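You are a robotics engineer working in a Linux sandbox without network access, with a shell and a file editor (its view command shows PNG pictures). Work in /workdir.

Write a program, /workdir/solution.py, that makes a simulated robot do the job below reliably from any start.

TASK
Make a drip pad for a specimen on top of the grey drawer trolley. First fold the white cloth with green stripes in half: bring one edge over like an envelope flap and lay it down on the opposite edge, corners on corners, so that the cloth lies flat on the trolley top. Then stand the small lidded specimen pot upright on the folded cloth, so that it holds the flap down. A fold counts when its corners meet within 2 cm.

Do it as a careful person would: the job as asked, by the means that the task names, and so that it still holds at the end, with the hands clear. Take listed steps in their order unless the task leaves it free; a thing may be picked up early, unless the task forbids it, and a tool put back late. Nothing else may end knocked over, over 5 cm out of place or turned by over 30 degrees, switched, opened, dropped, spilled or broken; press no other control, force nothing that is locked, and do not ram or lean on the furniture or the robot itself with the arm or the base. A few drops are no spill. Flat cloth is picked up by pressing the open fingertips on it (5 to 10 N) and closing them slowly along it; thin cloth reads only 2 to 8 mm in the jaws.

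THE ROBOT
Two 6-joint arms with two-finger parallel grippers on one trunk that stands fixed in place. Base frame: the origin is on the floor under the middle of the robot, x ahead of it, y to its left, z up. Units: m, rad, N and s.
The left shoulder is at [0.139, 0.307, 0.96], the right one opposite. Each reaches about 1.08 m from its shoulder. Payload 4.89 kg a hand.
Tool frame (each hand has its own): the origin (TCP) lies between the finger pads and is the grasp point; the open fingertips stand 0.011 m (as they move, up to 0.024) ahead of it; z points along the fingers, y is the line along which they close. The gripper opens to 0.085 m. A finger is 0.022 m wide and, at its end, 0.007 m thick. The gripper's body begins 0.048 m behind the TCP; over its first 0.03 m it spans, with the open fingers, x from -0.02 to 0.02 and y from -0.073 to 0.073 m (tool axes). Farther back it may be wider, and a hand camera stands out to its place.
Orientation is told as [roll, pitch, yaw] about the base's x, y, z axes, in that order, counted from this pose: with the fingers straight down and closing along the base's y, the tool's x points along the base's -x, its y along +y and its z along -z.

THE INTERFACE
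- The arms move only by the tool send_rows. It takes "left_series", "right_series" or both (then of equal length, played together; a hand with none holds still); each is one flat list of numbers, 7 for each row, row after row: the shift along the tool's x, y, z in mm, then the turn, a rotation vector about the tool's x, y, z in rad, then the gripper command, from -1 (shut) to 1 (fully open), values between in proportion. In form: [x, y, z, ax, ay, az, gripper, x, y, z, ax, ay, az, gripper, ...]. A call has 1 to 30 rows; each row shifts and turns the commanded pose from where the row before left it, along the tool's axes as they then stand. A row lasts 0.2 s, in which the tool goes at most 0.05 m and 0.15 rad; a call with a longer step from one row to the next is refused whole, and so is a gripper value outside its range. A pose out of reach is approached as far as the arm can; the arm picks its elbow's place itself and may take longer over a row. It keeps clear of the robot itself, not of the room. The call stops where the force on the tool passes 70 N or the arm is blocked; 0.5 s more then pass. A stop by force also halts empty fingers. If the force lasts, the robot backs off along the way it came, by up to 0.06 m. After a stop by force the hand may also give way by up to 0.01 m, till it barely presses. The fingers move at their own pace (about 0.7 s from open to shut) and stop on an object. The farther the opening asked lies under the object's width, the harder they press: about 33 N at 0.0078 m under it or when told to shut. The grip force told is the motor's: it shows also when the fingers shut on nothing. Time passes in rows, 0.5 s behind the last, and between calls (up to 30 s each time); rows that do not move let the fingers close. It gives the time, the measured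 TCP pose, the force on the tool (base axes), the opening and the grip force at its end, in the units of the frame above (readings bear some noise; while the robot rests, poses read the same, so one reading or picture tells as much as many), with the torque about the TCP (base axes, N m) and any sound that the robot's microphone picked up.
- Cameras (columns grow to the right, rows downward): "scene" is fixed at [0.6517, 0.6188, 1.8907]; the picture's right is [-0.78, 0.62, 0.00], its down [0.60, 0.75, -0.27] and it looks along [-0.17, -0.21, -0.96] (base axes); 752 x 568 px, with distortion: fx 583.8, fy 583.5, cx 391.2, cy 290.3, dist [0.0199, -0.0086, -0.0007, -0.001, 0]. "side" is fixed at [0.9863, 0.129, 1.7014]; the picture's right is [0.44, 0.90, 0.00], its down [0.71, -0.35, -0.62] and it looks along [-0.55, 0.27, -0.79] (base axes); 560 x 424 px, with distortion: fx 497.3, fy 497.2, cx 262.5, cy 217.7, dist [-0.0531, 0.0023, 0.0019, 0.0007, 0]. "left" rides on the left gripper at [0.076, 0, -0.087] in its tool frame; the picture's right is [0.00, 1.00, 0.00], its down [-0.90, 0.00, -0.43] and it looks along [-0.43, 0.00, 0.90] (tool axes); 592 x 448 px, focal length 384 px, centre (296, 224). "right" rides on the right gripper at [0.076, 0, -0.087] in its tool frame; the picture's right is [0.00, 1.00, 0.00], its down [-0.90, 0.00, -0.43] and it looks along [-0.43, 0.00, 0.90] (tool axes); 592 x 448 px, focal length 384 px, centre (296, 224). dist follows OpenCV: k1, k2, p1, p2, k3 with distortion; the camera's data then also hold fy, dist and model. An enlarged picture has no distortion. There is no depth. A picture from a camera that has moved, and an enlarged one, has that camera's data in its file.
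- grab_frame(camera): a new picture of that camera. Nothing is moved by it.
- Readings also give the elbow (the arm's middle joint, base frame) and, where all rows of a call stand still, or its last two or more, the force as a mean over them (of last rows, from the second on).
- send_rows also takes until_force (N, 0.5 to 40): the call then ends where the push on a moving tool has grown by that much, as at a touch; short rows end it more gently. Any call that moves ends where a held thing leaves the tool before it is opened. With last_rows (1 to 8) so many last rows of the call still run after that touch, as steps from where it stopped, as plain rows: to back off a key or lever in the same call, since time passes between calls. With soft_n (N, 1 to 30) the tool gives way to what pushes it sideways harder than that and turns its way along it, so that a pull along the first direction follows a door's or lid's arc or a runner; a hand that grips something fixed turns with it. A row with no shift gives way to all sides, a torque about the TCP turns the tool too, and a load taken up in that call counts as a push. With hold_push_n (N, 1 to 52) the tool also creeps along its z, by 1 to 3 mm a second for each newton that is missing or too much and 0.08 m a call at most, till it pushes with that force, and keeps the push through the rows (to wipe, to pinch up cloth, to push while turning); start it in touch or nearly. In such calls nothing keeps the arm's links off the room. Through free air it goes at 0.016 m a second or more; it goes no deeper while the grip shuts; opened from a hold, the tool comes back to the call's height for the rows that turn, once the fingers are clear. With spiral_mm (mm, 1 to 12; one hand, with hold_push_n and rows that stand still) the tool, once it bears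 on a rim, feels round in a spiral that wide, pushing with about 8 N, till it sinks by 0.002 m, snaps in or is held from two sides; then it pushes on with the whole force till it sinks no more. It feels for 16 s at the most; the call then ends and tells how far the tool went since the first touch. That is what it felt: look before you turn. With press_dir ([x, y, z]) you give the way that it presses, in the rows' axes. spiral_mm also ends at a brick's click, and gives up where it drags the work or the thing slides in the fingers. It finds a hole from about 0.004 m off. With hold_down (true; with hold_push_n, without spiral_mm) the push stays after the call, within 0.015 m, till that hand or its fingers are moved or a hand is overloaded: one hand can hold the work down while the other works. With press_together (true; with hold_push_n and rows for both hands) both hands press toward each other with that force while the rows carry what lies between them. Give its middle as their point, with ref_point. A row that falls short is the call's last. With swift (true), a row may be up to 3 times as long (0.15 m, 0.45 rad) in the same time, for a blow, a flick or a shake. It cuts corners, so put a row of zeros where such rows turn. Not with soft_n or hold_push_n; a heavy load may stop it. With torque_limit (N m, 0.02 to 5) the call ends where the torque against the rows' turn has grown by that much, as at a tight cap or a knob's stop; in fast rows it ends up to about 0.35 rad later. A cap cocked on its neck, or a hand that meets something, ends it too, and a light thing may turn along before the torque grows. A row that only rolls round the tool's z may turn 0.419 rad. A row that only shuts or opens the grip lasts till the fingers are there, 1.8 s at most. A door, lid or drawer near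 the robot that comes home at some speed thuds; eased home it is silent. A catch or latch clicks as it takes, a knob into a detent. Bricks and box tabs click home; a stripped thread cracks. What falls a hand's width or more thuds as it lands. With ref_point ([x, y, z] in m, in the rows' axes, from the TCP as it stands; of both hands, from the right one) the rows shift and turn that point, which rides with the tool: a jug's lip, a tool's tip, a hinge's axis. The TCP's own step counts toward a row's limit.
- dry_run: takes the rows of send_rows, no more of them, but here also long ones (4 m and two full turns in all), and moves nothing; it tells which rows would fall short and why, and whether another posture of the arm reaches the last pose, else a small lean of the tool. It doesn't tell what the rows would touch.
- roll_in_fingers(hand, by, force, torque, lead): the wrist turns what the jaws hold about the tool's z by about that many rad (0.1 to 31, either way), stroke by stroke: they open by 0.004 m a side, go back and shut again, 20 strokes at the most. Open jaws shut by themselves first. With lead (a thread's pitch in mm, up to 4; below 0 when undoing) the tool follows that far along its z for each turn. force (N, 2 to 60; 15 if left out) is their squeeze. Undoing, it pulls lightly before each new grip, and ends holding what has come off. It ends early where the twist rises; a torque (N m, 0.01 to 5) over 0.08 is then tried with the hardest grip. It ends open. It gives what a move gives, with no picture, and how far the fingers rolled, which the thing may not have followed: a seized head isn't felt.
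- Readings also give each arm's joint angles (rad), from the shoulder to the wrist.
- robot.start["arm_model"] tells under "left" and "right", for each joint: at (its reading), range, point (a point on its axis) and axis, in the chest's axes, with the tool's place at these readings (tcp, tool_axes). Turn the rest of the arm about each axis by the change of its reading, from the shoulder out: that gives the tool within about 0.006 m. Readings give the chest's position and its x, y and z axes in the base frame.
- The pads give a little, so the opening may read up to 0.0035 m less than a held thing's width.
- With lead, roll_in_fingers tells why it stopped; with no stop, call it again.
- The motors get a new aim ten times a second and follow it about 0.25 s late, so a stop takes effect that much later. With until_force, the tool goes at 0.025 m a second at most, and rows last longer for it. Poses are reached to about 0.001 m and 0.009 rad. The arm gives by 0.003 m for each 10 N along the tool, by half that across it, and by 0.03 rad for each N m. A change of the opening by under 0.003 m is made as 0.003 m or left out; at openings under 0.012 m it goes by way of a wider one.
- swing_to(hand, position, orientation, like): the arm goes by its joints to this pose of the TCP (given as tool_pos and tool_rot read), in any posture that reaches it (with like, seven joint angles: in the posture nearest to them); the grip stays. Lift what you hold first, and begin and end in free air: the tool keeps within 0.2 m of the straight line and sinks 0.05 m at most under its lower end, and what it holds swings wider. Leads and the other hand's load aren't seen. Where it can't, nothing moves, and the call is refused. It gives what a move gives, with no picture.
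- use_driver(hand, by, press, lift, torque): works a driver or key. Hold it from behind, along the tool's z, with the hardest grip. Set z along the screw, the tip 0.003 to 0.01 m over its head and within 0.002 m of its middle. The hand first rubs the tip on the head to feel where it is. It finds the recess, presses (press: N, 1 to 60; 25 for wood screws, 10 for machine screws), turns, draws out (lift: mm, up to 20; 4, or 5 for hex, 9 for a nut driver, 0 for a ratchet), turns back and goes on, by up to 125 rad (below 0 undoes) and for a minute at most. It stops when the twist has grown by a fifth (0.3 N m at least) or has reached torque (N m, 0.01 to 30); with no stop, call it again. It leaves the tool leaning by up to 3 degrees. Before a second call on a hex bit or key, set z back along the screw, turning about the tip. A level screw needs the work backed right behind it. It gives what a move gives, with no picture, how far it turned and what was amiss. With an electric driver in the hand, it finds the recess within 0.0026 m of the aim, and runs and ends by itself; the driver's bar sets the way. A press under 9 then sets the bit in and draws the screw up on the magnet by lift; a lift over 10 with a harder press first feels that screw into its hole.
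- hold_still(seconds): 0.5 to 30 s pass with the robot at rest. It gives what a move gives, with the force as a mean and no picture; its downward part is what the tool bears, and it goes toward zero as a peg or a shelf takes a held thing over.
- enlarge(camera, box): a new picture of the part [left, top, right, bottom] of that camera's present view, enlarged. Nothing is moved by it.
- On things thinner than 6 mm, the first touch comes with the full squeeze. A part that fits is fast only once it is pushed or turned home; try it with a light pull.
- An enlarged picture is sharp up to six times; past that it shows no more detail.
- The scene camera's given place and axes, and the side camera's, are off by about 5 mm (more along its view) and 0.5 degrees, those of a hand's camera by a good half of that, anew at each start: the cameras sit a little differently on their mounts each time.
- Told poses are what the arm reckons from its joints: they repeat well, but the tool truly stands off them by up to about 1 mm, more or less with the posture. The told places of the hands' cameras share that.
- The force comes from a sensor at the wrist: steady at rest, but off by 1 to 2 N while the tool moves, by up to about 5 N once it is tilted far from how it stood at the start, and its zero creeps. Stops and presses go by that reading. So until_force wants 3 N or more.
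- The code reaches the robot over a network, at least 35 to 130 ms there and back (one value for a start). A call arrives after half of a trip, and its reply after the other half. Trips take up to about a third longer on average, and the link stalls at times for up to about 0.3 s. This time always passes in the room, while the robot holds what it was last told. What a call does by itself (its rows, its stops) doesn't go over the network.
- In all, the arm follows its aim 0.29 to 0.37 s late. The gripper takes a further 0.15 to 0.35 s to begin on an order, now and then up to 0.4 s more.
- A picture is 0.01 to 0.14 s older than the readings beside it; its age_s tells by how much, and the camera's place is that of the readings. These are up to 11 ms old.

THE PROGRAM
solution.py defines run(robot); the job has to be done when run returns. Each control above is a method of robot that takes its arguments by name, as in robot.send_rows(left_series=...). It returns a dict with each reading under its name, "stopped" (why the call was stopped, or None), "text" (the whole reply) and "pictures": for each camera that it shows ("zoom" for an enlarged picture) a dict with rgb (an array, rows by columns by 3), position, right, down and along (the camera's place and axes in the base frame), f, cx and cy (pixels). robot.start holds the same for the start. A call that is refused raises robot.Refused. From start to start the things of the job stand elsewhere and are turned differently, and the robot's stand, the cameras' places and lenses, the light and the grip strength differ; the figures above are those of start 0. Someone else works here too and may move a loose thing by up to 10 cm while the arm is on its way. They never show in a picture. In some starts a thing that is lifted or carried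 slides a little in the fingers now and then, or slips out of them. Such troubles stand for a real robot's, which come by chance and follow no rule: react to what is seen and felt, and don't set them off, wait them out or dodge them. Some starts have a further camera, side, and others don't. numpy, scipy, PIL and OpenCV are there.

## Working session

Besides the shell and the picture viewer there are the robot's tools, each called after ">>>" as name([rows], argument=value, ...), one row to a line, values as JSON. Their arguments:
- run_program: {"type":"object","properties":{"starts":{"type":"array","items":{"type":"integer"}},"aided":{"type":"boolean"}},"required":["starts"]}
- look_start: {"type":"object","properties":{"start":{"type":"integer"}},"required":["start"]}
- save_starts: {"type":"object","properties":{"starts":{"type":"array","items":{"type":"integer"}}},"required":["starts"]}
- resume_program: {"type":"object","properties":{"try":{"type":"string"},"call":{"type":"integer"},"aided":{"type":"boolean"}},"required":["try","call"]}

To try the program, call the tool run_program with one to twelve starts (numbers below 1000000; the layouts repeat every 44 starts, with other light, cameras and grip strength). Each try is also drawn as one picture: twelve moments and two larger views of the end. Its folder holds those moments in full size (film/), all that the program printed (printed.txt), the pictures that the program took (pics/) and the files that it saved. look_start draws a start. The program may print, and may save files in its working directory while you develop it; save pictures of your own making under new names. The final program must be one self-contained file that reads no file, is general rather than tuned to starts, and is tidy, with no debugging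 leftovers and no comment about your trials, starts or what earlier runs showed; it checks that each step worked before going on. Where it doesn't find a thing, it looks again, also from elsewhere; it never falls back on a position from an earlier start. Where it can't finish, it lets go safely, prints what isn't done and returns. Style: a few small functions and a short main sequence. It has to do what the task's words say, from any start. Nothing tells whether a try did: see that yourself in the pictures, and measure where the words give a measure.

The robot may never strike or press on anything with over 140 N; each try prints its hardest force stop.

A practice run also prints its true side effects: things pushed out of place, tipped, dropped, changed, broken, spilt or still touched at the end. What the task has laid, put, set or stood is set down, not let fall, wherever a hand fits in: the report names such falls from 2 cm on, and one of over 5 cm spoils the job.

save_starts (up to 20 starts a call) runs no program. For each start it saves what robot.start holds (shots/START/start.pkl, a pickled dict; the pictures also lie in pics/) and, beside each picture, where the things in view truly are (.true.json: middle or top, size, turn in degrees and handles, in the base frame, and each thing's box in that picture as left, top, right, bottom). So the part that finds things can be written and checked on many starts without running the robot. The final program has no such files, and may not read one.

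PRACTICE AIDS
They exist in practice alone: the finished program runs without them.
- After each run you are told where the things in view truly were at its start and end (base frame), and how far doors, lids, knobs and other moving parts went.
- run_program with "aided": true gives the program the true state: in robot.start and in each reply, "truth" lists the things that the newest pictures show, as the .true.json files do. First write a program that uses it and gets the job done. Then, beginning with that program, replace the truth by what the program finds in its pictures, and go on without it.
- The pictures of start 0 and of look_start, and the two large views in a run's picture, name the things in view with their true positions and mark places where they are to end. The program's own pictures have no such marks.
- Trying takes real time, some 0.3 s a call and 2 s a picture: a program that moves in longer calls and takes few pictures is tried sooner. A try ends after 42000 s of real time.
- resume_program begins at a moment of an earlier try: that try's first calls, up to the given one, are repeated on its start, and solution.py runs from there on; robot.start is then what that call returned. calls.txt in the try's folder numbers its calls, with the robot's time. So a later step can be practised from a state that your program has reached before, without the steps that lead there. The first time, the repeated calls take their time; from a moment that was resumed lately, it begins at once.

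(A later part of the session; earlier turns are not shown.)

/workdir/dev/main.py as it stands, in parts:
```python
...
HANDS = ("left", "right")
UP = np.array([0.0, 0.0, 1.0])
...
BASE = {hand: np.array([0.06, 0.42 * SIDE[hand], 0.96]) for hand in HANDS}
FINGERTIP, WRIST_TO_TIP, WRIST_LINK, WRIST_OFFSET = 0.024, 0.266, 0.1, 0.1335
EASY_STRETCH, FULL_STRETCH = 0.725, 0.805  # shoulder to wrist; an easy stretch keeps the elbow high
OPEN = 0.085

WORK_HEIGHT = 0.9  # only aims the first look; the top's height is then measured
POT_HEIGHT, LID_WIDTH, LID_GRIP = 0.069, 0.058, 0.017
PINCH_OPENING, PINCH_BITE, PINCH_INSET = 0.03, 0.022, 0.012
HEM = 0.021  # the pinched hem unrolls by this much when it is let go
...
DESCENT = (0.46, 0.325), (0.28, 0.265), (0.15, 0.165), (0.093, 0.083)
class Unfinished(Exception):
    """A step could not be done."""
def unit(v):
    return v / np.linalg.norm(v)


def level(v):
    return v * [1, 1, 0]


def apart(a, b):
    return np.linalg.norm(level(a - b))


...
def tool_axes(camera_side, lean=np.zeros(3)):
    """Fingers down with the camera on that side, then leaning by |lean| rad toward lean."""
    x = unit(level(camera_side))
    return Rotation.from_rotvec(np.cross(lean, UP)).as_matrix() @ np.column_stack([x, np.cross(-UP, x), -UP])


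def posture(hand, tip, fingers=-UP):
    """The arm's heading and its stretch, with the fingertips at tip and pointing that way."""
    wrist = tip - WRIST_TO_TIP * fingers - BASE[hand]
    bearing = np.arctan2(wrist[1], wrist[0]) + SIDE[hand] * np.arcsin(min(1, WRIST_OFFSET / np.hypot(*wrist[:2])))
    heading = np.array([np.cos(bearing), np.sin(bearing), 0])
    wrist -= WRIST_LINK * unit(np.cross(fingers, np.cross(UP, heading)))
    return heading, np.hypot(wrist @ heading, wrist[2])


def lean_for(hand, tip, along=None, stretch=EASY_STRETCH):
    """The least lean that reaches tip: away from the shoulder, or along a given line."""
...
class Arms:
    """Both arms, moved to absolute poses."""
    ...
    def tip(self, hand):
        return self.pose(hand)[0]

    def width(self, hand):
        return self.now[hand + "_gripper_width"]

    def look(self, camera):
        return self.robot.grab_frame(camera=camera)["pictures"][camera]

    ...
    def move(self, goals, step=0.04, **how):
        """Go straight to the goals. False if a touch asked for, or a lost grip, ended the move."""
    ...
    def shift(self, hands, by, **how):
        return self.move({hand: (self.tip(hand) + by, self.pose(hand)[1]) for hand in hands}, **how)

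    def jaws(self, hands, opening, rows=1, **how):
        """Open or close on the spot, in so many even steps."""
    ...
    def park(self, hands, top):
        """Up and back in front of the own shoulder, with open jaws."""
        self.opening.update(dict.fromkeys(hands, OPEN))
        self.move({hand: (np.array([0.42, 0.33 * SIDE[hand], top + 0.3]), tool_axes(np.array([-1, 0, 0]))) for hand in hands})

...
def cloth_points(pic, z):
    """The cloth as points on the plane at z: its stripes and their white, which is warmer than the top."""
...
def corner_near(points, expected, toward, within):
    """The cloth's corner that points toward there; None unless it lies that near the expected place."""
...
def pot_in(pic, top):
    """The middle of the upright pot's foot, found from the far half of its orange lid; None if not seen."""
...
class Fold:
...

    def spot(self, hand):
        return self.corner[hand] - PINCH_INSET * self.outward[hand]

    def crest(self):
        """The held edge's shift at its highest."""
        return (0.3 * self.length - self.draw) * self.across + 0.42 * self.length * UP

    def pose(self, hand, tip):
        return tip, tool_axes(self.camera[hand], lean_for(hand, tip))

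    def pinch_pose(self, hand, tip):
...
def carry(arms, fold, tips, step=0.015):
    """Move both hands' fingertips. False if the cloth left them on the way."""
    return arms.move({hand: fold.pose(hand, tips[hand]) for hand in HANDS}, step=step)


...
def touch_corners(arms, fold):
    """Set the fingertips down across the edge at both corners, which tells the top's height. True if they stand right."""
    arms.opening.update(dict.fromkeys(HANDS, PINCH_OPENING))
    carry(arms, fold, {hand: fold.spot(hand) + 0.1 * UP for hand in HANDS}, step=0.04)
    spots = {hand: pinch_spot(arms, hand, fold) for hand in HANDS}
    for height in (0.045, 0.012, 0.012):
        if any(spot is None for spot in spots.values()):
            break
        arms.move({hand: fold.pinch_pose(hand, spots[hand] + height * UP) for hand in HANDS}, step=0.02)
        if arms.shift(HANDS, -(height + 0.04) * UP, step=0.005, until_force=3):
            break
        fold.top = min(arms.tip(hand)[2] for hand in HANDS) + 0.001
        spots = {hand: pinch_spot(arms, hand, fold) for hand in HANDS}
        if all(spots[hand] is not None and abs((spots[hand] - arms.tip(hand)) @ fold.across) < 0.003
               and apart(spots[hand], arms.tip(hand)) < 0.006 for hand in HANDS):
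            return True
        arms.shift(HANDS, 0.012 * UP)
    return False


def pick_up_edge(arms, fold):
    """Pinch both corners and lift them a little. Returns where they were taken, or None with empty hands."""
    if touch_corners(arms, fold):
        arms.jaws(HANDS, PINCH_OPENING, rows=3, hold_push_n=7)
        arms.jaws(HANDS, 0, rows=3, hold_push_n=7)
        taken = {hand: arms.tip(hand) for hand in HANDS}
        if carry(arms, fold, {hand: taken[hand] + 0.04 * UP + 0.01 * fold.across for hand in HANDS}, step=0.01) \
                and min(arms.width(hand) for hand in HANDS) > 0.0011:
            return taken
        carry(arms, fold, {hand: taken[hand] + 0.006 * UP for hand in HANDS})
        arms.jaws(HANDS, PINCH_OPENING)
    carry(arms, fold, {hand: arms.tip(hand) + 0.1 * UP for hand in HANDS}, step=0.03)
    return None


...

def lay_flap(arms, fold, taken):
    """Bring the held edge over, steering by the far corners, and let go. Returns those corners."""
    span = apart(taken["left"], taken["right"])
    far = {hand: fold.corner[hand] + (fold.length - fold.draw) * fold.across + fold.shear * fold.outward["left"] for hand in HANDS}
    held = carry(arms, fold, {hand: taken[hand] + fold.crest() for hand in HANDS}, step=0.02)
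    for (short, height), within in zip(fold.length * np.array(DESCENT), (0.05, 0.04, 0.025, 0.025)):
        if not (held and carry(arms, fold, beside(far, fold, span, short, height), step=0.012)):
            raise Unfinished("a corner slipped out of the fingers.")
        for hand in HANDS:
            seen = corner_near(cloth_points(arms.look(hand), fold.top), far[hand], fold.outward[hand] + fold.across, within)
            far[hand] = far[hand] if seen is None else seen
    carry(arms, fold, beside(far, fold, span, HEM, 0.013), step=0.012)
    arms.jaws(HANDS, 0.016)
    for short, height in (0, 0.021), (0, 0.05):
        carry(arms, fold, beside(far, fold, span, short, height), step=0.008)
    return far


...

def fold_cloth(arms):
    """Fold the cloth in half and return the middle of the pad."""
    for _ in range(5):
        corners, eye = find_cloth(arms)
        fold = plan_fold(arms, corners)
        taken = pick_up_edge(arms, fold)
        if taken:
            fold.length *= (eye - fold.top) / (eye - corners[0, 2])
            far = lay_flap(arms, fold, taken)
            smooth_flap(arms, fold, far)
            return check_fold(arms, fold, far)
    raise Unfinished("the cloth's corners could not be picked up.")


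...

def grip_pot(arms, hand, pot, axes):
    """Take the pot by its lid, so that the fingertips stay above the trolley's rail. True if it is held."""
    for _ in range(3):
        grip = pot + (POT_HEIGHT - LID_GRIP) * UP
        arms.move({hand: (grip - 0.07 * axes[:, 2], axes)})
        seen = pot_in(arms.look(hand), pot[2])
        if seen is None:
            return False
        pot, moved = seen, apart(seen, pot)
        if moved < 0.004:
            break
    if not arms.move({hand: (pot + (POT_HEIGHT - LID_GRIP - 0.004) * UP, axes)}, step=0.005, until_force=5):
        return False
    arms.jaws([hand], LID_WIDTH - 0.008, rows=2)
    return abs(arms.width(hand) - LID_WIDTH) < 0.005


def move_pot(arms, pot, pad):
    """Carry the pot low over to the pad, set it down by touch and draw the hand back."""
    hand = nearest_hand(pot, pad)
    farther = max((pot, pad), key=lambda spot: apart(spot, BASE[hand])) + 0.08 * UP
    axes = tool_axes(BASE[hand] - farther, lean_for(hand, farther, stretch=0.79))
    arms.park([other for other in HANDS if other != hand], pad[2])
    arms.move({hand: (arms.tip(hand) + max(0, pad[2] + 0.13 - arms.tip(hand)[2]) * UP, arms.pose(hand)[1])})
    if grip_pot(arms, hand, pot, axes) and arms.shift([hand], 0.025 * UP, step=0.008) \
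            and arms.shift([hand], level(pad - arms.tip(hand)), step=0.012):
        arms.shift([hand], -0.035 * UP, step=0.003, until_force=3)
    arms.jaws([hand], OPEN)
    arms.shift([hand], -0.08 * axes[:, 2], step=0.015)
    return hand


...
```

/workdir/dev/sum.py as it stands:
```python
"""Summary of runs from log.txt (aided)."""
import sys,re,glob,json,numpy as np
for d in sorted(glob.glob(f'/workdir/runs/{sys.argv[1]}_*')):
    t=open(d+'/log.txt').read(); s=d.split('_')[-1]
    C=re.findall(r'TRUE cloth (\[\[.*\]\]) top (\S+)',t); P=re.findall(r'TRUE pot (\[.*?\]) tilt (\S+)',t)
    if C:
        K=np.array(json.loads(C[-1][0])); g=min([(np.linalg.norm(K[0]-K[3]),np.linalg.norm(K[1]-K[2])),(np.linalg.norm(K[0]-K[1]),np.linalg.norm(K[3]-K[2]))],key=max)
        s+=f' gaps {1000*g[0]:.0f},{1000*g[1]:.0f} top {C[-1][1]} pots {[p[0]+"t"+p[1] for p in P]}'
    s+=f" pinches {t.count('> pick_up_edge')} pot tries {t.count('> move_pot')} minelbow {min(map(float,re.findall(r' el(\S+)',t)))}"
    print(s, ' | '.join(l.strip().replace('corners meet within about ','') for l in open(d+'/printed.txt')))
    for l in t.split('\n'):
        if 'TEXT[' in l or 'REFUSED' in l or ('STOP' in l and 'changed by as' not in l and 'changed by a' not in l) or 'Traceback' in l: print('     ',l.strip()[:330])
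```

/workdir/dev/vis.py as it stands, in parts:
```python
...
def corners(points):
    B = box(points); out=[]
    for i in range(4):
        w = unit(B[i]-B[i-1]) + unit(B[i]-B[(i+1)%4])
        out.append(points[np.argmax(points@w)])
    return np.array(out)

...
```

View /workdir/runs/016_start18/film.png

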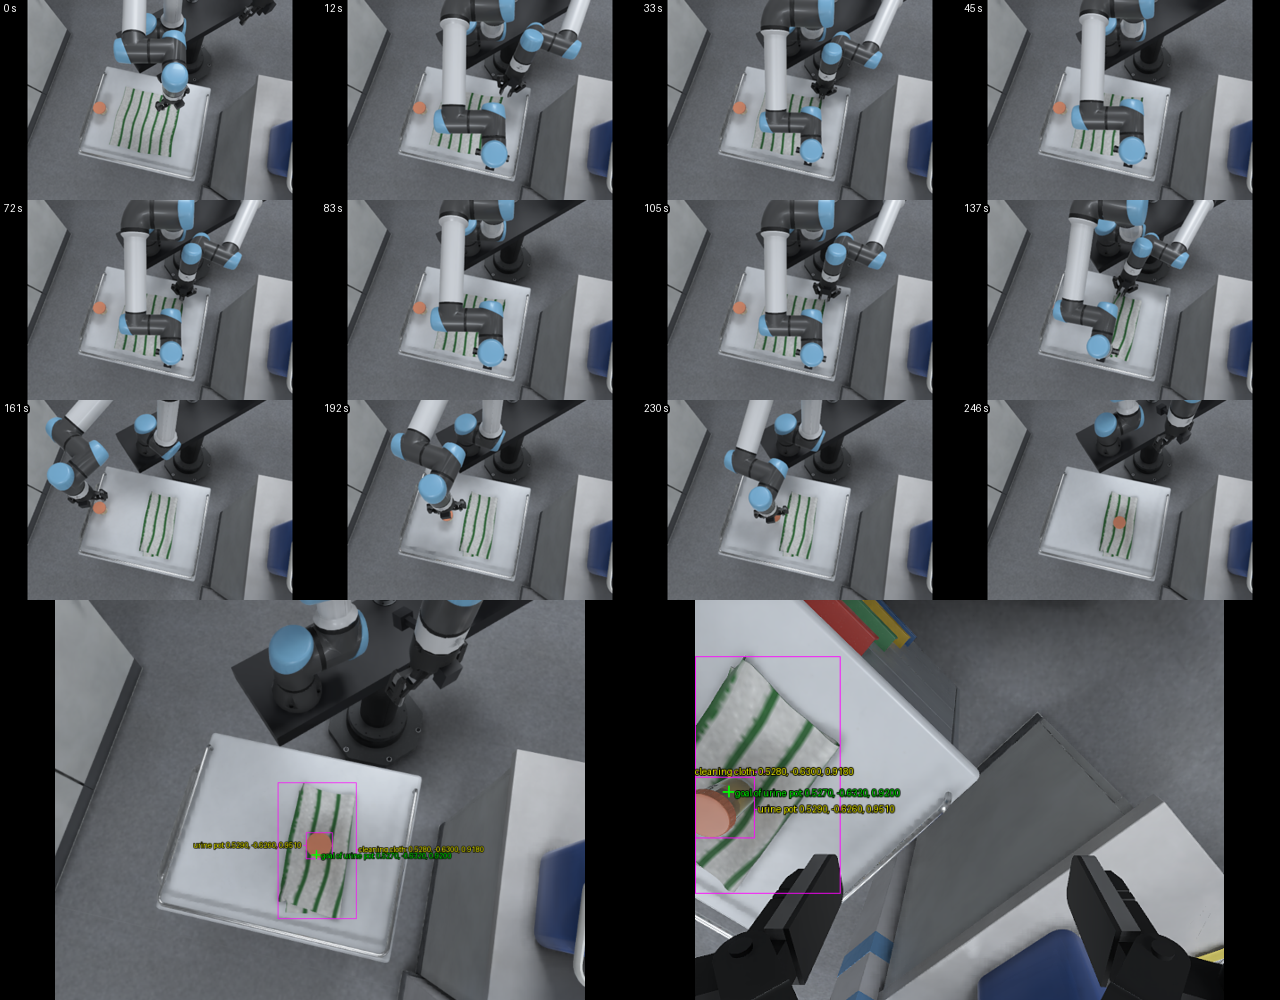

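```bash
cd /workdir && cat > dev/x2.py <<'E'


def run(robot):
    arms = Arms(robot); h = "right"
    c = np.array([0.478, -0.671, 0]); out = unit(np.array([-1., -1, 0])); along = unit(np.array([1., -1, 0]))
    axes = tool_axes(-out)
    arms.shift([h], 0.03 * UP)
    arms.opening[h] = 0
    for d, a in (0.245, -0.09), (0.26, -0.09), (0.20, -0.09):
        arms.move({h: (c + d * out + a * along + 1.06 * UP, axes)})
        arms.move({h: (c + d * out + a * along + 0.99 * UP, axes)})
        arms.shift([h], -0.085 * UP, step=0.004, until_force=3)
        print(d, arms.tip(h).round(4), arms.now[h + "_ft_force"])
        arms.move({h: (c + d * out + a * along + 1.06 * UP, axes)})
    for w in 0.085, 0.058, 0.03:
        arms.opening[h] = w
        arms.move({h: (c + 0.15 * out + 0.96 * UP, axes)})
        arms.shift([h], -0.065 * UP, step=0.004, until_force=3)
        print(w, arms.tip(h).round(4), arms.now[h + "_ft_force"])
        arms.shift([h], 0.04 * UP)
E
cat dev/main.py dev/x2.py > solution.py
```

```text
(no output)
```

>>> resume_program(try="016_start18", call=100, aided=true)

```text
start 18: the program ran to its end; ended at 209 s after 22 calls; force stops 0; side effects: none; picture: runs/017_start18/film.png
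truly, at the start (base frame, m): cleaning cloth middle [0.477, -0.672, 0.916], its own corners [[0.472, -0.45, 0.917], [0.264, -0.67, 0.918], [0.48, -0.883, 0.917], [0.688, -0.663, 0.917]], 100% lying open; sample trolley top top [0.478, -0.671, 0.915], turned -135.0 degrees; urine pot middle [0.317, -0.829, 0.949], turned -45.0 degrees; top sample trolley drawer middle [0.402, -0.596, 0.783], slid to 0.0 (shut 0.0, open 0.355)
truly, at the end (base frame, m): cleaning cloth middle [0.528, -0.63, 0.918], its own corners [[0.36, -0.571, 0.917], [0.371, -0.591, 0.917], [0.613, -0.774, 0.917], [0.583, -0.775, 0.925]], 53% lying open; sample trolley top top [0.478, -0.671, 0.915], turned -135.0 degrees; urine pot middle [0.317, -0.829, 0.949], turned -45.0 degrees; top sample trolley drawer middle [0.402, -0.596, 0.783], slid to 0.0 (shut 0.0, open 0.355); second sample trolley drawer middle [0.402, -0.596, 0.619], slid to 0.0 (shut 0.0, open 0.355)
truly, parts that move: top sample trolley drawer slides from 0 (shut) to 355 (open) mm: 0 at the start, 0 to 0 on the way, 0 at the end; second sample trolley drawer slides from 0 (shut) to 355 (open) mm: 0 at the start, 0 to 0 on the way, 0 at the end
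0.245 [ 0.2413 -0.7802  0.9145] [0.0, 0.2, 1.2]
0.26 [ 0.2306 -0.7916  0.9491] [0.2, 0.0, 1.5]
0.2 [ 0.2728 -0.7491  0.9146] [0.1, -0.3, 1.5]
0.085 [ 0.3719 -0.7765  0.9017] [0.2, 0.2, 1.5]
0.058 [ 0.3725 -0.7777  0.91  ] [0.1, 0.3, 1.7]
0.03 [ 0.3719 -0.7773  0.9144] [0.3, 0.0, 1.2]
```

```bash
cd /workdir && cp dev/main.py dev/main_v1.py && python3 - <<'E'
s=open('dev/main.py').read()
def rep(a,b):
    global s
    assert s.count(a)==1,(s.count(a),a); s=s.replace(a,b)
def block(start,end,new):
    global s
    i=s.index(start); j=s.index(end,i); s=s[:i]+new+s[j:]
rep("FINGERTIP, WRIST_TO_TIP, WRIST_LINK, WRIST_OFFSET = 0.024, 0.266, 0.1, 0.1335\n",
    "WRIST_TO_TIP, WRIST_LINK, WRIST_OFFSET = 0.266, 0.1, 0.1335\n")
rep("OPEN = 0.085\n","FINGERTIP, HALF_FINGER, OPEN = 0.024, 0.011, 0.085\n")
rep("POT_HEIGHT, LID_WIDTH, LID_GRIP = 0.069, 0.058, 0.017","POT_HEIGHT, LID_WIDTH, GRIP_HEIGHT = 0.069, 0.058, 0.061")
rep('''def posture(hand''','''def dip(axes):
    """How far a leaning fingertip's lower corner lies under its middle."""
    return HALF_FINGER * abs(axes[2, 0])


def posture(hand''')
block("    def spot(self, hand):","    def crest(self):",'''    def spot(self, hand):
        """Where the fingertips stand to pinch beside the corner; leaning ones pinch with their lower corners."""
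        spot = self.corner[hand] - PINCH_INSET * self.outward[hand]
        lean = lean_for(hand, spot, self.outward[hand], FULL_STRETCH)
        return spot + HALF_FINGER * lean / max(np.linalg.norm(lean), 0.15)

''')
rep('''        return tip, tool_axes(self.camera[hand], lean_for(hand, tip))
''','''        axes = tool_axes(self.camera[hand], lean_for(hand, tip))
        return tip + dip(axes) * UP, axes
''')
rep('''        fold.top = min(arms.tip(hand)[2] for hand in HANDS) + 0.001''','''        fold.top = min(tip[2] - dip(axes) for tip, axes in map(arms.pose, HANDS)) + 0.001''')
block("def pick_up_edge(","def fold_cloth(",'''def holds_cloth(arms):
    return min(arms.width(hand) for hand in HANDS) > 0.0011


def pick_up_edge(arms, fold):
    """Pinch both corners and lift them a little. Returns where they were taken, or None with empty hands."""
    if touch_corners(arms, fold):
        arms.jaws(HANDS, PINCH_OPENING, rows=3, hold_push_n=7)
        arms.jaws(HANDS, 0, rows=3, hold_push_n=7)
        taken = {hand: level(arms.tip(hand)) + fold.top * UP for hand in HANDS}
        lifted = {hand: taken[hand] + 0.04 * UP + 0.01 * fold.across for hand in HANDS}
        if holds_cloth(arms) and carry(arms, fold, lifted, step=0.01) and holds_cloth(arms):
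            return taken
        carry(arms, fold, {hand: taken[hand] + 0.006 * UP for hand in HANDS})
        arms.jaws(HANDS, PINCH_OPENING)
    carry(arms, fold, {hand: arms.tip(hand) + 0.1 * UP for hand in HANDS}, step=0.03)
    return None


def hover(arms, fold, short, height, step):
    """Move the hands so far short of the far corners and so high above them, as far apart as they pinched."""
    edge = unit(fold.far["left"] - fold.far["right"])
    across = unit(fold.across - (fold.across @ edge) * edge)
    middle = (fold.far["left"] + fold.far["right"]) / 2 - short * across + height * UP
    return carry(arms, fold, {hand: middle + fold.along[hand] * edge for hand in HANDS}, step)


def lay_flap(arms, fold, taken):
    """Bring the held edge over, steering by the far corners, and let go."""
    edge, middle = fold.outward["left"], (fold.corner["left"] + fold.corner["right"]) / 2
    fold.far = {hand: fold.corner[hand] + (fold.length - fold.draw) * fold.across + fold.shear * edge for hand in HANDS}
    # The corners of a skewed cloth meet best if the flap keeps part of the skew.
    fold.along = {hand: (taken[hand] - middle) @ edge - 0.6 * fold.shear for hand in HANDS}
    held = carry(arms, fold, {hand: taken[hand] + fold.crest() for hand in HANDS}, step=0.02)
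    for (short, height), within in zip(fold.length * np.array(DESCENT), (0.05, 0.04, 0.025, 0.025)):
        if not (held and hover(arms, fold, short, height, step=0.012) and holds_cloth(arms)):
            raise Unfinished("a corner slipped out of the fingers.")
        for hand in HANDS:
            points = cloth_points(arms.look(hand), fold.top)
            seen = corner_near(points, fold.far[hand], fold.outward[hand] + fold.across, within)
            fold.far[hand] = fold.far[hand] if seen is None else seen
    hover(arms, fold, HEM, 0.013, step=0.012)
    arms.jaws(HANDS, 0.016)
    for height in 0.021, 0.05:
        hover(arms, fold, 0, height, step=0.008)


def smooth_flap(arms, fold):
    """Stroke the pinched corners flat with shut fingertips, just clear of the two layers."""
    arms.opening.update(dict.fromkeys(HANDS, 0))
    for short, height, step in (0.04, 0.04, 0.015), (0.035, 0.012, 0.012), (0.015, 0.005, 0.006), (-0.018, 0.004, 0.006), (-0.018, 0.04, 0.02):
        hover(arms, fold, short, height, step)


def check_fold(arms, fold):
    """Draw back and see at both ends that the flap neither juts out nor stops short. Returns the pad's middle."""
    arms.opening.update(dict.fromkeys(HANDS, OPEN))
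    hover(arms, fold, *fold.length * np.array(DESCENT[0]), step=0.03)
    ends = []
    for hand, far in fold.far.items():
        points = cloth_points(arms.look(hand), fold.top + 0.003)
        tip = corner_near(points, far, fold.outward[hand] + fold.across, 0.08)
        bend = corner_near(points, far - fold.length / 2 * fold.across, fold.outward[hand] - fold.across, 0.08)
        if tip is None or bend is None:
            raise Unfinished("the folded cloth's ends were not found.")
        gap = max(apart(tip, far), abs(2 * apart(tip, bend) - fold.length))
        print(f"The {hand} corners meet within about {1000 * gap:.0f} mm.")
        ends += [tip, bend]
    return level(np.mean(ends, axis=0)) + fold.top * UP


''')
rep('''            far = lay_flap(arms, fold, taken)
            smooth_flap(arms, fold, far)
            return check_fold(arms, fold, far)
''','''            lay_flap(arms, fold, taken)
            smooth_flap(arms, fold)
            return check_fold(arms, fold)
        arms.park(HANDS, fold.top)
''')
block("def grip_pot(","def move_pot(",'''def grip_pot(arms, hand, pot, axes):
    """Take the pot by its lid, so that the fingertips stay above the trolley's rail. True if it is held."""
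    grip = GRIP_HEIGHT * UP + FINGERTIP * axes[:, 2]
    for _ in range(3):
        arms.move({hand: (pot + grip - 0.085 * axes[:, 2], axes)})
        seen = pot_in(arms.look(hand), pot[2])
        if seen is None:
            return False
        pot, moved = seen, apart(seen, pot)
        if moved < 0.004:
            break
    if not arms.move({hand: (pot + grip, axes)}, step=0.005, until_force=5):
        return False
    arms.jaws([hand], LID_WIDTH - 0.008, rows=2)
    return abs(arms.width(hand) - LID_WIDTH) < 0.005


''')
rep('''    if grip_pot(arms, hand, pot, axes) and arms.shift([hand], 0.025 * UP, step=0.008) \\
            and arms.shift([hand], level(pad - arms.tip(hand)), step=0.012):''','''    if grip_pot(arms, hand, pot, axes) and arms.shift([hand], 0.025 * UP, step=0.008) \\
            and arms.shift([hand], level(pad + FINGERTIP * axes[:, 2] - arms.tip(hand)), step=0.012):''')
rep("arms.shift([hand], -0.08 * axes[:, 2], step=0.015)","arms.shift([hand], -0.095 * axes[:, 2], step=0.015)")
rep('''    for _ in range(5):
        pot = pot_in(arms.look(move_pot''','''    for _ in range(12):
        pot = pot_in(arms.look(move_pot''')
open('dev/main.py','w').write(s)
E
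cat dev/main.py dev/dbg.py > solution.py
```

```text
(no output)
```

>>> run_program(starts=[18,23,0,62,67,44], aided=true)

```text
start 18: the program ran to its end; ended at 57 s after 38 calls; force stops 0; side effects: none; picture: runs/018_start18/film.png
truly, at the start (base frame, m): cleaning cloth middle [0.477, -0.672, 0.916], its own corners [[0.472, -0.45, 0.917], [0.264, -0.67, 0.918], [0.48, -0.883, 0.917], [0.688, -0.663, 0.917]], 100% lying open; sample trolley top top [0.478, -0.671, 0.915], turned -135.0 degrees; urine pot middle [0.317, -0.829, 0.949], turned -45.0 degrees; top sample trolley drawer middle [0.402, -0.596, 0.783], slid to 0.0 (shut 0.0, open 0.355)
truly, at the end (base frame, m): cleaning cloth middle [0.529, -0.625, 0.918], its own corners [[0.365, -0.574, 0.922], [0.369, -0.567, 0.918], [0.584, -0.781, 0.917], [0.589, -0.773, 0.926]], 52% lying open; sample trolley top top [0.478, -0.671, 0.915], turned -135.0 degrees; urine pot middle [0.317, -0.829, 0.949], turned -45.0 degrees
truly, parts that move: top sample trolley drawer slides from 0 (shut) to 355 (open) mm: 0 at the start, 0 to 0 on the way, 0 at the end; second sample trolley drawer slides from 0 (shut) to 355 (open) mm: 0 at the start, 0 to 0 on the way, 0 at the end
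Not done: an arm did not get where it had to go. stopped in row 5 (left hand): the arm was blocked (arm near the other arm); the commanded pose is now the measured one

start 23: the program ran to its end; ended at 87 s after 59 calls; force stops 0; side effects: none; picture: runs/018_start23/film.png
truly, at the start (base frame, m): cleaning cloth middle [0.934, -0.124, 0.916], its own corners [[1.095, -0.277, 0.917], [1.086, 0.025, 0.918], [0.783, 0.023, 0.917], [0.791, -0.28, 0.917]], 100% lying open; sample trolley top top [0.935, -0.125, 0.915], turned 90.0 degrees; urine pot middle [0.937, 0.1, 0.949], turned 180.0 degrees
truly, at the end (base frame, m): cleaning cloth middle [0.868, -0.127, 0.917], its own corners [[0.943, -0.281, 0.917], [0.932, 0.022, 0.917], [0.938, 0.023, 0.927], [0.943, -0.276, 0.926]], 53% lying open; sample trolley top top [0.935, -0.125, 0.915], turned 90.0 degrees; urine pot middle [0.871, -0.128, 0.951], turned 173.0 degrees
truly, parts that move: top sample trolley drawer slides from 0 (shut) to 355 (open) mm: 0 at the start, 0 to 0 on the way, 0 at the end; second sample trolley drawer slides from 0 (shut) to 355 (open) mm: 0 at the start, 0 to 0 on the way, 0 at the end
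The left corners meet within about 12 mm.
The right corners meet within about 14 mm.
The pot stands on the folded cloth.

start 0: the program ran to its end; ended at 97 s after 63 calls; force stops 0; side effects: none; picture: runs/018_start0/film.png
truly, at the start (base frame, m): cleaning cloth middle [0.597, 0.482, 0.916], its own corners [[0.375, 0.476, 0.917], [0.594, 0.269, 0.918], [0.808, 0.485, 0.917], [0.588, 0.693, 0.917]], 100% lying open; sample trolley top top [0.595, 0.482, 0.915], turned -45.0 degrees; urine pot middle [0.753, 0.322, 0.949], turned 45.0 degrees; top sample trolley drawer middle [0.52, 0.407, 0.783], slid to 0.0 (shut 0.0, open 0.355)
truly, at the end (base frame, m): cleaning cloth middle [0.552, 0.439, 0.917], its own corners [[0.493, 0.6, 0.921], [0.702, 0.397, 0.918], [0.712, 0.398, 0.917], [0.479, 0.592, 0.917]], 52% lying open; sample trolley top top [0.595, 0.482, 0.915], turned -45.0 degrees; urine pot middle [0.554, 0.44, 0.951], turned 43.0 degrees
truly, parts that move: top sample trolley drawer slides from 0 (shut) to 355 (open) mm: 0 at the start, 0 to 0 on the way, 0 at the end; second sample trolley drawer slides from 0 (shut) to 355 (open) mm: 0 at the start, 0 to 0 on the way, 0 at the end
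The left corners meet within about 16 mm.
The right corners meet within about 18 mm.
The pot stands on the folded cloth.

start 62: the program ran to its end; ended at 42 s after 33 calls; force stops 0; side effects: none; picture: runs/018_start62/film.png
truly, at the start (base frame, m): cleaning cloth middle [0.477, -0.672, 0.916], its own corners [[0.472, -0.45, 0.917], [0.264, -0.67, 0.918], [0.48, -0.883, 0.917], [0.688, -0.663, 0.917]], 100% lying open; sample trolley top top [0.478, -0.671, 0.915], turned -135.0 degrees; urine pot middle [0.317, -0.829, 0.949], turned -45.0 degrees; top sample trolley drawer middle [0.402, -0.596, 0.783], slid to 0.0 (shut 0.0, open 0.355)
truly, at the end (base frame, m): cleaning cloth middle [0.531, -0.633, 0.918], its own corners [[0.368, -0.595, 0.928], [0.366, -0.582, 0.918], [0.593, -0.784, 0.917], [0.61, -0.77, 0.926]], 52% lying open; sample trolley top top [0.478, -0.671, 0.915], turned -135.0 degrees; urine pot middle [0.317, -0.829, 0.949], turned -45.0 degrees
truly, parts that move: top sample trolley drawer slides from 0 (shut) to 355 (open) mm: 0 at the start, 0 to 0 on the way, 0 at the end
Not done: an arm did not get where it had to go. stopped in row 3 (left hand): the arm was blocked (arm near the other arm); the commanded pose is now the measured one

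start 67: the program ran to its end; ended at 82 s after 62 calls; force stops 0; side effects: none; picture: runs/018_start67/film.png
truly, at the start (base frame, m): cleaning cloth middle [0.934, -0.124, 0.916], its own corners [[1.095, -0.277, 0.917], [1.086, 0.025, 0.918], [0.783, 0.023, 0.917], [0.791, -0.28, 0.917]], 100% lying open; sample trolley top top [0.935, -0.125, 0.915], turned 90.0 degrees; urine pot middle [0.937, 0.1, 0.949], turned 180.0 degrees
truly, at the end (base frame, m): cleaning cloth middle [0.87, -0.128, 0.917], its own corners [[0.943, -0.283, 0.917], [0.939, 0.019, 0.917], [0.946, 0.019, 0.926], [0.939, -0.281, 0.927]], 53% lying open; sample trolley top top [0.935, -0.125, 0.915], turned 90.0 degrees; urine pot middle [0.868, -0.13, 0.951], turned 180.0 degrees
The left corners meet within about 15 mm.
The right corners meet within about 13 mm.
The pot stands on the folded cloth.

start 44: the program ran to its end; ended at 122 s after 82 calls; force stops 0; side effects: none; picture: runs/018_start44/film.png
truly, at the start (base frame, m): cleaning cloth middle [0.597, 0.482, 0.916], its own corners [[0.375, 0.476, 0.917], [0.594, 0.269, 0.918], [0.808, 0.485, 0.917], [0.588, 0.693, 0.917]], 100% lying open; sample trolley top top [0.595, 0.482, 0.915], turned -45.0 degrees; urine pot middle [0.753, 0.322, 0.949], turned 45.0 degrees; top sample trolley drawer middle [0.52, 0.407, 0.783], slid to 0.0 (shut 0.0, open 0.355)
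truly, at the end (base frame, m): cleaning cloth middle [0.597, 0.482, 0.916], its own corners [[0.375, 0.476, 0.917], [0.595, 0.269, 0.918], [0.808, 0.485, 0.917], [0.588, 0.693, 0.917]], 100% lying open; sample trolley top top [0.595, 0.482, 0.915], turned -45.0 degrees; urine pot middle [0.753, 0.322, 0.949], turned 45.0 degrees
truly, parts that move: top sample trolley drawer slides from 0 (shut) to 355 (open) mm: 0 at the start, 0 to 0 on the way, 0 at the end
Not done: the cloth's corners could not be picked up.
```

```bash
cd /workdir && python3 dev/sum.py 018 | cut -c1-260; for s in 18 62; do echo == $s; grep -v "corner_near\|pinch_spot\|grab_frame" runs/018_start$s/log.txt | cut -c1-190 | sed -n '/< plan_fold/,$p'; done
```

```text
start0 gaps 17,10 top 0.931 pots ['[0.753, 0.322, 0.949]t0', '[0.778, 0.37, 0.949]t0', '[0.554, 0.44, 0.951]t0'] pinches 1 pot tries 2 minelbow 1.08 The left 16 mm. | The right 18 mm. | The pot stands on the folded cloth.
start18 gaps 9,13 top 0.931 pots ['[0.317, -0.829, 0.949]t0'] pinches 1 pot tries 0 minelbow 1.06 Not done: an arm did not get where it had to go. stopped in row 5 (left hand): the arm was blocked (arm near the other arm); the commanded pose is now the measure
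      #36 t=55.3  L [ 0.389 -0.585  0.928] ln41 F[-2.  1.  1.] w0.0 el1.09 R [ 0.579 -0.77   0.922] ln0 F[-0. -0.  1.] w0.0 el1.36 STOP stopped in row 5 (left hand): the arm was blocked (arm near the other
      #37 t=56.7  L [ 0.389 -0.584  1.009] ln41 F[-2.  1.  1.] w0.0 el1.06 R [ 0.579 -0.77   1.021] ln0 F[-0.  0.  0.] w0.0 el1.37 TEXT[r as the arm can: row 3 (row 3: the arm would meet the other arm; short by 0.018 m and 0.0 rad) right_tool_pos: [0.5791,]
start23 gaps 10,12 top 0.929 pots ['[0.937, 0.1, 0.949]t0', '[0.869, 0.085, 0.949]t0', '[0.861, 0.083, 0.949]t0', '[0.871, -0.128, 0.951]t0'] pinches 1 pot tries 1 minelbow 1.15 The left 12 mm. | The right 14 mm. | The pot stands on the folded cloth.
start44 gaps 302,303 top 0.918 pots ['[0.753, 0.322, 0.949]t0'] pinches 5 pot tries 0 minelbow 1.1 Not done: the cloth's corners could not be picked up.
start62 gaps 17,24 top 0.931 pots ['[0.317, -0.829, 0.949]t0'] pinches 1 pot tries 0 minelbow 1.06 Not done: an arm did not get where it had to go. stopped in row 3 (left hand): the arm was blocked (arm near the other arm); the commanded pose is now the measur
      #31 t=40.5  L [ 0.391 -0.597  0.941] ln46 F[ 0.  2. -1.] w16.0 el1.08 R [ 0.599 -0.758  0.934] ln0 F[-1. -0. -0.] w16.0 el1.35 STOP stopped in row 3 (left hand): the arm was blocked (arm near the other
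      #32 t=41.8  L [ 0.391 -0.596  1.016] ln45 F[ 0.  1. -1.] w16.0 el1.06 R [ 0.6   -0.757  1.035] ln0 F[-0. -1. -1.] w16.0 el1.36 TEXT[r as the arm can: row 3 (row 3: the arm would meet the other arm; short by 0.025 m and 0.0 rad) right_tool_pos: [0.5996,]
start67 gaps 11,11 top 0.929 pots ['[0.937, 0.1, 0.949]t0', '[0.868, -0.13, 0.951]t0'] pinches 1 pot tries 1 minelbow 1.15 The left 15 mm. | The right 13 mm. | The pot stands on the folded cloth.
== 18
  < plan_fold  = corners {l:[ 0.475 -0.456  0.914], r:[ 0.691 -0.669  0.914]} across [-0.703 -0.712  0.   ] len 0.297 shear -0.0030 draw 0.149 cost 2.16 in ['right']
  > pick_up_edge
    > touch_corners
      #6 t=11.7  L [ 0.49  -0.472  1.019] ln31 F[-1.  1.  1.] w29.6 el1.18 R [ 0.682 -0.659  1.012] ln1 F[1. 0. 0.] w30.0 el1.35
      #9 t=13.9  L [ 0.486 -0.474  0.96 ] ln27 F[-1.  0.  1.] w29.6 el1.13 R [ 0.675 -0.663  0.96 ] ln0 F[-0.  0.  0.] w30.0 el1.35
      #10 t=16.5 until_force=3 L [ 0.486 -0.475  0.921] ln27 F[-1.  0.  2.] w29.6 el1.13 R [ 0.675 -0.663  0.92 ] ln0 F[ 0. -0. -0.] w30.0 el1.34 STOP stopped in row 10 (left hand): the forc
              TRUE cloth [[0.472, -0.451, 0.918], [0.264, -0.67, 0.918], [0.48, -0.883, 0.917], [0.688, -0.663, 0.917]] top 0.918 open 1.0
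              TRUE cloth [[0.472, -0.451, 0.917], [0.264, -0.67, 0.918], [0.48, -0.883, 0.917], [0.688, -0.663, 0.917]] top 0.918 open 1.0
    < touch_corners  = True
    #13 t=18.7 hold_push_n=7 L [ 0.487 -0.476  0.921] ln27 F[-2.  1.  5.] w29.6 el1.13 R [ 0.675 -0.663  0.915] ln0 F[-1.  1.  8.] w30.4 el1.34
    #14 t=30.6 hold_push_n=7 L [ 0.487 -0.477  0.921] ln27 F[-2.  1.  7.] w2.5 el1.13 R [ 0.676 -0.663  0.916] ln0 F[-1.  1.  6.] w2.5 el1.34
    #15 t=32.5  L [ 0.48  -0.484  0.958] ln30 F[-1.  0.  0.] w2.5 el1.16 R [ 0.668 -0.67   0.954] ln0 F[-0.  0.  0.] w2.1 el1.35
  < pick_up_edge  = {l:[ 0.487 -0.477  0.917], r:[ 0.676 -0.663  0.917]}
  > lay_flap
    #16 t=34.5  L [ 0.53  -0.434  1.045] ln30 F[-1.  1.  0.] w2.5 el1.20 R [ 0.718 -0.62   1.041] ln0 F[-0.  0.  0.] w2.1 el1.34
    #17 t=36.5  L [ 0.486 -0.48   1.019] ln31 F[-0.  1.  1.] w2.5 el1.17 R [ 0.674 -0.668  1.013] ln0 F[-0. -0.  1.] w2.1 el1.35
          TRUE cloth [[0.469, -0.467, 1.014], [0.368, -0.567, 0.918], [0.586, -0.778, 0.917], [0.68, -0.674, 1.013]] top 1.021 open 0.63
    #20 t=39.0  L [ 0.444 -0.527  1.001] ln35 F[-1.  1.  1.] w2.5 el1.14 R [ 0.638 -0.709  0.996] ln0 F[0. 0. 0.] w2.1 el1.36
          TRUE cloth [[0.427, -0.513, 0.995], [0.368, -0.567, 0.918], [0.586, -0.778, 0.917], [0.644, -0.715, 0.996]] top 1.004 open 0.54
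    #23 t=41.4  L [ 0.418 -0.555  0.972] ln37 F[-1.  1.  1.] w2.5 el1.11 R [ 0.61  -0.737  0.965] ln0 F[0. 0. 0.] w2.1 el1.36
          TRUE cloth [[0.401, -0.542, 0.966], [0.368, -0.567, 0.918], [0.586, -0.778, 0.917], [0.616, -0.743, 0.965]] top 0.974 open 0.52
    #26 t=43.3  L [ 0.407 -0.567  0.948] ln38 F[-1.  1.  1.] w2.5 el1.10 R [ 0.598 -0.75   0.941] ln0 F[0. 0. 0.] w2.1 el1.36
          TRUE cloth [[0.389, -0.554, 0.942], [0.368, -0.567, 0.918], [0.586, -0.778, 0.917], [0.604, -0.756, 0.941]] top 0.952 open 0.51
    #29 t=45.1  L [ 0.402 -0.571  0.936] ln38 F[-1.  1.  1.] w2.5 el1.10 R [ 0.593 -0.756  0.93 ] ln0 F[-0.  0.  1.] w2.1 el1.36
    #30 t=46.5  L [ 0.402 -0.571  0.936] ln38 F[-1.  1.  1.] w16.3 el1.10 R [ 0.593 -0.756  0.93 ] ln0 F[-0. -0.  0.] w16.0 el1.36
    #31 t=47.9  L [ 0.387 -0.588  0.944] ln42 F[-1.  1.  1.] w16.3 el1.09 R [ 0.578 -0.772  0.937] ln0 F[0. 0. 0.] w16.0 el1.36
    #32 t=49.4  L [ 0.388 -0.586  0.974] ln43 F[-1.  1.  0.] w16.3 el1.10 R [ 0.578 -0.771  0.967] ln0 F[-0. -0.  0.] w16.0 el1.36
  < lay_flap  = None
  > smooth_flap
    #33 t=50.8  L [ 0.417 -0.558  0.964] ln37 F[-1.  1.  1.] w0.0 el1.11 R [ 0.608 -0.742  0.957] ln0 F[0. 0. 0.] w0.0 el1.36
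    #34 t=52.2  L [ 0.411 -0.562  0.935] ln36 F[-1.  0.  1.] w0.0 el1.10 R [ 0.602 -0.746  0.929] ln0 F[-0. -0.  1.] w0.0 el1.35
    #35 t=53.8  L [ 0.398 -0.576  0.927] ln39 F[-1.  1.  1.] w0.0 el1.09 R [ 0.589 -0.76   0.922] ln0 F[ 0. -0.  0.] w0.0 el1.35
    #36 t=55.3  L [ 0.389 -0.585  0.928] ln41 F[-2.  1.  1.] w0.0 el1.09 R [ 0.579 -0.77   0.922] ln0 F[-0. -0.  1.] w0.0 el1.36 STOP stopped in row 5 (left hand): the arm was blocked (arm n
> let_go
  #37 t=56.7  L [ 0.389 -0.584  1.009] ln41 F[-2.  1.  1.] w0.0 el1.06 R [ 0.579 -0.77   1.021] ln0 F[-0.  0.  0.] w0.0 el1.37 TEXT[r as the arm can: row 3 (row 3: the arm would meet the oth
      TRUE cloth [[0.365, -0.574, 0.922], [0.369, -0.567, 0.918], [0.584, -0.781, 0.917], [0.589, -0.773, 0.926]] top 0.931 open 0.52
== 62
  < plan_fold  = corners {l:[ 0.462 -0.454  0.922], r:[ 0.672 -0.661  0.922]} across [-0.704 -0.71  -0.   ] len 0.293 shear -0.0069 draw 0.146 cost 2.03 in ['right']
  > pick_up_edge
    > touch_corners
      #6 t=10.7  L [ 0.476 -0.47   1.028] ln30 F[ 0.  1. -0.] w29.6 el1.19 R [ 0.663 -0.653  1.023] ln0 F[-0. -0. -0.] w29.6 el1.36
      #9 t=12.6  L [ 0.479 -0.472  0.967] ln26 F[-0.  0. -0.] w29.6 el1.14 R [ 0.669 -0.657  0.967] ln0 F[-0. -1.  0.] w29.6 el1.35
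      #10 t=15.4 until_force=3 L [ 0.479 -0.472  0.921] ln26 F[-0. -0.  2.] w29.6 el1.14 R [ 0.67  -0.657  0.92 ] ln0 F[-0. -0. -1.] w29.6 el1.34 STOP stopped in row 11 (left hand): the forc
    < touch_corners  = True
    #13 t=17.3 hold_push_n=7 L [ 0.48  -0.474  0.92 ] ln26 F[-1.  1.  5.] w30.0 el1.14 R [ 0.669 -0.657  0.915] ln0 F[-1.  0.  8.] w30.0 el1.34
    #14 t=24.8 hold_push_n=7 L [ 0.481 -0.475  0.921] ln26 F[-1. -0.  8.] w2.0 el1.14 R [ 0.669 -0.657  0.916] ln0 F[-1.  0.  6.] w2.0 el1.34
    #15 t=26.5  L [ 0.474 -0.482  0.956] ln30 F[-0.  0. -1.] w2.0 el1.17 R [ 0.662 -0.664  0.954] ln0 F[ 0. -0. -0.] w2.0 el1.35
  < pick_up_edge  = {l:[ 0.481 -0.475  0.917], r:[ 0.669 -0.657  0.917]}
  > lay_flap
    #16 t=28.3  L [ 0.521 -0.434  1.045] ln30 F[ 0.  0. -2.] w2.0 el1.20 R [ 0.71  -0.617  1.041] ln0 F[ 0. -1. -1.] w2.0 el1.35
    #17 t=30.2  L [ 0.475 -0.48   1.019] ln31 F[ 0.  0. -1.] w2.0 el1.17 R [ 0.666 -0.661  1.012] ln0 F[-0. -0. -0.] w2.0 el1.36
          TRUE cloth [[0.462, -0.47, 1.008], [0.366, -0.581, 0.918], [0.592, -0.783, 0.917], [0.678, -0.672, 1.013]] top 1.021 open 0.63
          TRUE cloth [[0.463, -0.47, 1.008], [0.366, -0.581, 0.918], [0.592, -0.783, 0.917], [0.678, -0.672, 1.013]] top 1.021 open 0.63
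    #20 t=32.7  L [ 0.428 -0.536  1.001] ln35 F[ 0.  0. -1.] w2.0 el1.13 R [ 0.629 -0.704  0.996] ln0 F[ 0. -0. -1.] w2.0 el1.36
          TRUE cloth [[0.416, -0.526, 0.989], [0.366, -0.581, 0.918], [0.592, -0.783, 0.917], [0.642, -0.715, 0.996]] top 1.005 open 0.52
          TRUE cloth [[0.416, -0.526, 0.989], [0.366, -0.581, 0.918], [0.592, -0.783, 0.917], [0.642, -0.715, 0.996]] top 1.005 open 0.53
    #23 t=34.8  L [ 0.404 -0.565  0.972] ln38 F[ 0.  1. -1.] w2.0 el1.11 R [ 0.606 -0.734  0.966] ln0 F[ 0. -0.  0.] w2.0 el1.36
          TRUE cloth [[0.392, -0.556, 0.96], [0.366, -0.581, 0.918], [0.592, -0.783, 0.917], [0.618, -0.745, 0.966]] top 0.975 open 0.51
          TRUE cloth [[0.392, -0.556, 0.96], [0.366, -0.581, 0.918], [0.592, -0.783, 0.917], [0.618, -0.745, 0.966]] top 0.974 open 0.51
    #26 t=36.5  L [ 0.393 -0.578  0.948] ln39 F[ 0.  1. -0.] w2.0 el1.09 R [ 0.595 -0.748  0.941] ln0 F[-0. -0.  0.] w2.0 el1.36
          TRUE cloth [[0.381, -0.569, 0.935], [0.366, -0.581, 0.918], [0.592, -0.783, 0.917], [0.607, -0.759, 0.941]] top 0.95 open 0.51
          TRUE cloth [[0.381, -0.569, 0.935], [0.366, -0.581, 0.918], [0.592, -0.783, 0.917], [0.608, -0.759, 0.941]] top 0.95 open 0.51
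    #29 t=38.0  L [ 0.398 -0.587  0.937] ln43 F[ 0.  1. -1.] w2.0 el1.09 R [ 0.606 -0.748  0.93 ] ln0 F[-0. -1. -0.] w2.0 el1.35
    #30 t=39.3  L [ 0.398 -0.588  0.937] ln43 F[ 0.  1. -0.] w16.0 el1.08 R [ 0.606 -0.748  0.93 ] ln0 F[ 0. -1. -0.] w16.0 el1.35
    #31 t=40.5  L [ 0.391 -0.597  0.941] ln46 F[ 0.  2. -1.] w16.0 el1.08 R [ 0.599 -0.758  0.934] ln0 F[-1. -0. -0.] w16.0 el1.35 STOP stopped in row 3 (left hand): the arm was blocked (arm
> let_go
  #32 t=41.8  L [ 0.391 -0.596  1.016] ln45 F[ 0.  1. -1.] w16.0 el1.06 R [ 0.6   -0.757  1.035] ln0 F[-0. -1. -1.] w16.0 el1.36 TEXT[r as the arm can: row 3 (row 3: the arm would meet the o
      TRUE cloth [[0.368, -0.595, 0.928], [0.366, -0.582, 0.918], [0.593, -0.784, 0.917], [0.61, -0.77, 0.926]] top 0.931 open 0.52
```

```bash
cd /workdir && cut -c1-190 runs/018_start44/log.txt | head -64
```

```text
      TRUE cloth [[0.375, 0.476, 0.917], [0.594, 0.269, 0.918], [0.808, 0.485, 0.917], [0.588, 0.693, 0.917]] top 0.918 open 1.0
      TRUE pot [0.753, 0.322, 0.949] tilt 0 
> fold_cloth
  > find_cloth
    #1 grab_frame {'camera': 'scene'}
    < outline () = [[0.362 0.473 0.9  ] [0.586 0.261 0.9  ] [0.802 0.478 0.9  ] [0.581 0.69  0.9  ]]
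    #2 t=3.0  R [ 0.419 -0.33   1.2  ] ln0 F[0. 0. 0.] w85.1 el1.36
    #3 t=4.4  L [0.408 0.457 1.241] ln15 F[0. 0. 0.] w85.1 el1.33
    #4 grab_frame {'camera': 'left'}
    < plane_height (<pic>) = 0.9340
    < outline () = [[0.379 0.475 0.934] [0.591 0.276 0.934] [0.792 0.479 0.934] [0.581 0.679 0.934]]
  < find_cloth  = ([[0.379 0.475 0.934] [0.591 0.276 0.934] [0.792 0.479 0.934] [0.581 0.679 0.934]], 1.3274)
  > plan_fold
    #5 dry every row is in reach
  < plan_fold  = corners {l:[0.379 0.475 0.934], r:[0.591 0.276 0.934]} across [0.684 0.73  0.   ] len 0.286 shear -0.0077 draw 0.143 cost 0.64 in []
  > pick_up_edge
    > touch_corners
      #6 t=10.0  L [0.388 0.467 1.033] ln0 F[-0. -0.  1.] w29.7 el1.34 R [0.583 0.284 1.035] ln24 F[ 0.  1. -0.] w29.7 el1.28
      > pinch_spot
        #7 grab_frame {'camera': 'left'}
        < corner_near ([0.379 0.475 0.934], [-1.413 -0.046  0.   ], 0.0400) = [0.375 0.477 0.934]
      < pinch_spot  = [0.388 0.474 0.934]
      > pinch_spot
        #8 grab_frame {'camera': 'right'}
        < corner_near ([0.591 0.276 0.934], [ 0.046 -1.413 -0.   ], 0.0400) = [0.596 0.265 0.934]
      < pinch_spot  = [0.592 0.278 0.934]
      #9 t=13.0  L [0.388 0.474 0.979] ln0 F[ 0. -0.  0.] w29.7 el1.35 R [0.594 0.278 0.979] ln51 F[ 1. -2.  1.] w29.7 el1.14
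      #10 t=16.2 until_force=3 L [0.388 0.474 0.925] ln0 F[-0. -0.  0.] w29.7 el1.36 R [0.593 0.278 0.924] ln51 F[ 0. -2.  3.] w29.7 el1.14 STOP stopped in row 13 (right hand): the force on 
      > pinch_spot
        #11 grab_frame {'camera': 'left'}
              TRUE cloth [[0.375, 0.476, 0.917], [0.595, 0.269, 0.918], [0.808, 0.485, 0.917], [0.588, 0.693, 0.917]] top 0.918 open 1.0
        < corner_near ([0.375 0.477 0.934], [-1.413 -0.046  0.   ], 0.0400) = [0.378 0.473 0.917]
      < pinch_spot  = [0.392 0.47  0.917]
      > pinch_spot
        #12 grab_frame {'camera': 'right'}
        < corner_near ([0.596 0.265 0.934], [ 0.046 -1.413 -0.   ], 0.0400) = None
      < pinch_spot  = None
      #13 t=17.4  L [0.388 0.474 0.936] ln0 F[-0. -0. -0.] w29.7 el1.35 R [0.592 0.277 0.936] ln51 F[ 1. -2.  1.] w29.7 el1.14
    < touch_corners  = False
    #14 t=19.7  L [0.387 0.474 1.037] ln0 F[-0.  0.  0.] w29.7 el1.34 R [0.593 0.277 1.036] ln23 F[ 1.  1. -1.] w29.7 el1.28
  < pick_up_edge  = None
  #15 t=24.1  L [0.42  0.33  1.217] ln0 F[0. 0. 0.] w85.1 el1.36 R [ 0.423 -0.331  1.216] ln0 F[0. 0. 0.] w85.1 el1.37
  > find_cloth
    #16 grab_frame {'camera': 'scene'}
    < outline () = [[0.362 0.473 0.9  ] [0.586 0.261 0.9  ] [0.802 0.478 0.9  ] [0.581 0.69  0.9  ]]
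    #17 t=25.2  R [ 0.419 -0.33   1.199] ln0 F[-0. -0.  0.] w85.1 el1.36
    #18 t=26.7  L [0.409 0.457 1.239] ln15 F[-0. -0. -1.] w85.1 el1.33
    #19 grab_frame {'camera': 'left'}
    < plane_height (<pic>) = 0.9340
    < outline () = [[0.377 0.475 0.934] [0.592 0.275 0.934] [0.791 0.478 0.934] [0.583 0.68  0.934]]
  < find_cloth  = ([[0.377 0.475 0.934] [0.592 0.275 0.934] [0.791 0.478 0.934] [0.583 0.68  0.934]], 1.3253)
  > plan_fold
    #20 dry every row is in reach
  < plan_fold  = corners {l:[0.377 0.475 0.934], r:[0.592 0.275 0.934]} across [0.681 0.732 0.   ] len 0.288 shear -0.0091 draw 0.144 cost 0.64 in []
  > pick_up_edge
    > touch_corners
      #21 t=32.9  L [0.386 0.467 1.034] ln0 F[0. 0. 0.] w30.0 el1.34 R [0.582 0.284 1.036] ln23 F[ 0.  1. -0.] w30.5 el1.28
      > pinch_spot
        #22 grab_frame {'camera': 'left'}
        < corner_near ([0.377 0.475 0.934], [-1.413 -0.05   0.   ], 0.0400) = [0.375 0.477 0.934]
      < pinch_spot  = [0.388 0.474 0.934]
      > pinch_spot
        #23 grab_frame {'camera': 'right'}
        < corner_near ([0.592 0.275 0.934], [ 0.05  -1.413 -0.   ], 0.0400) = [0.596 0.265 0.934]
```

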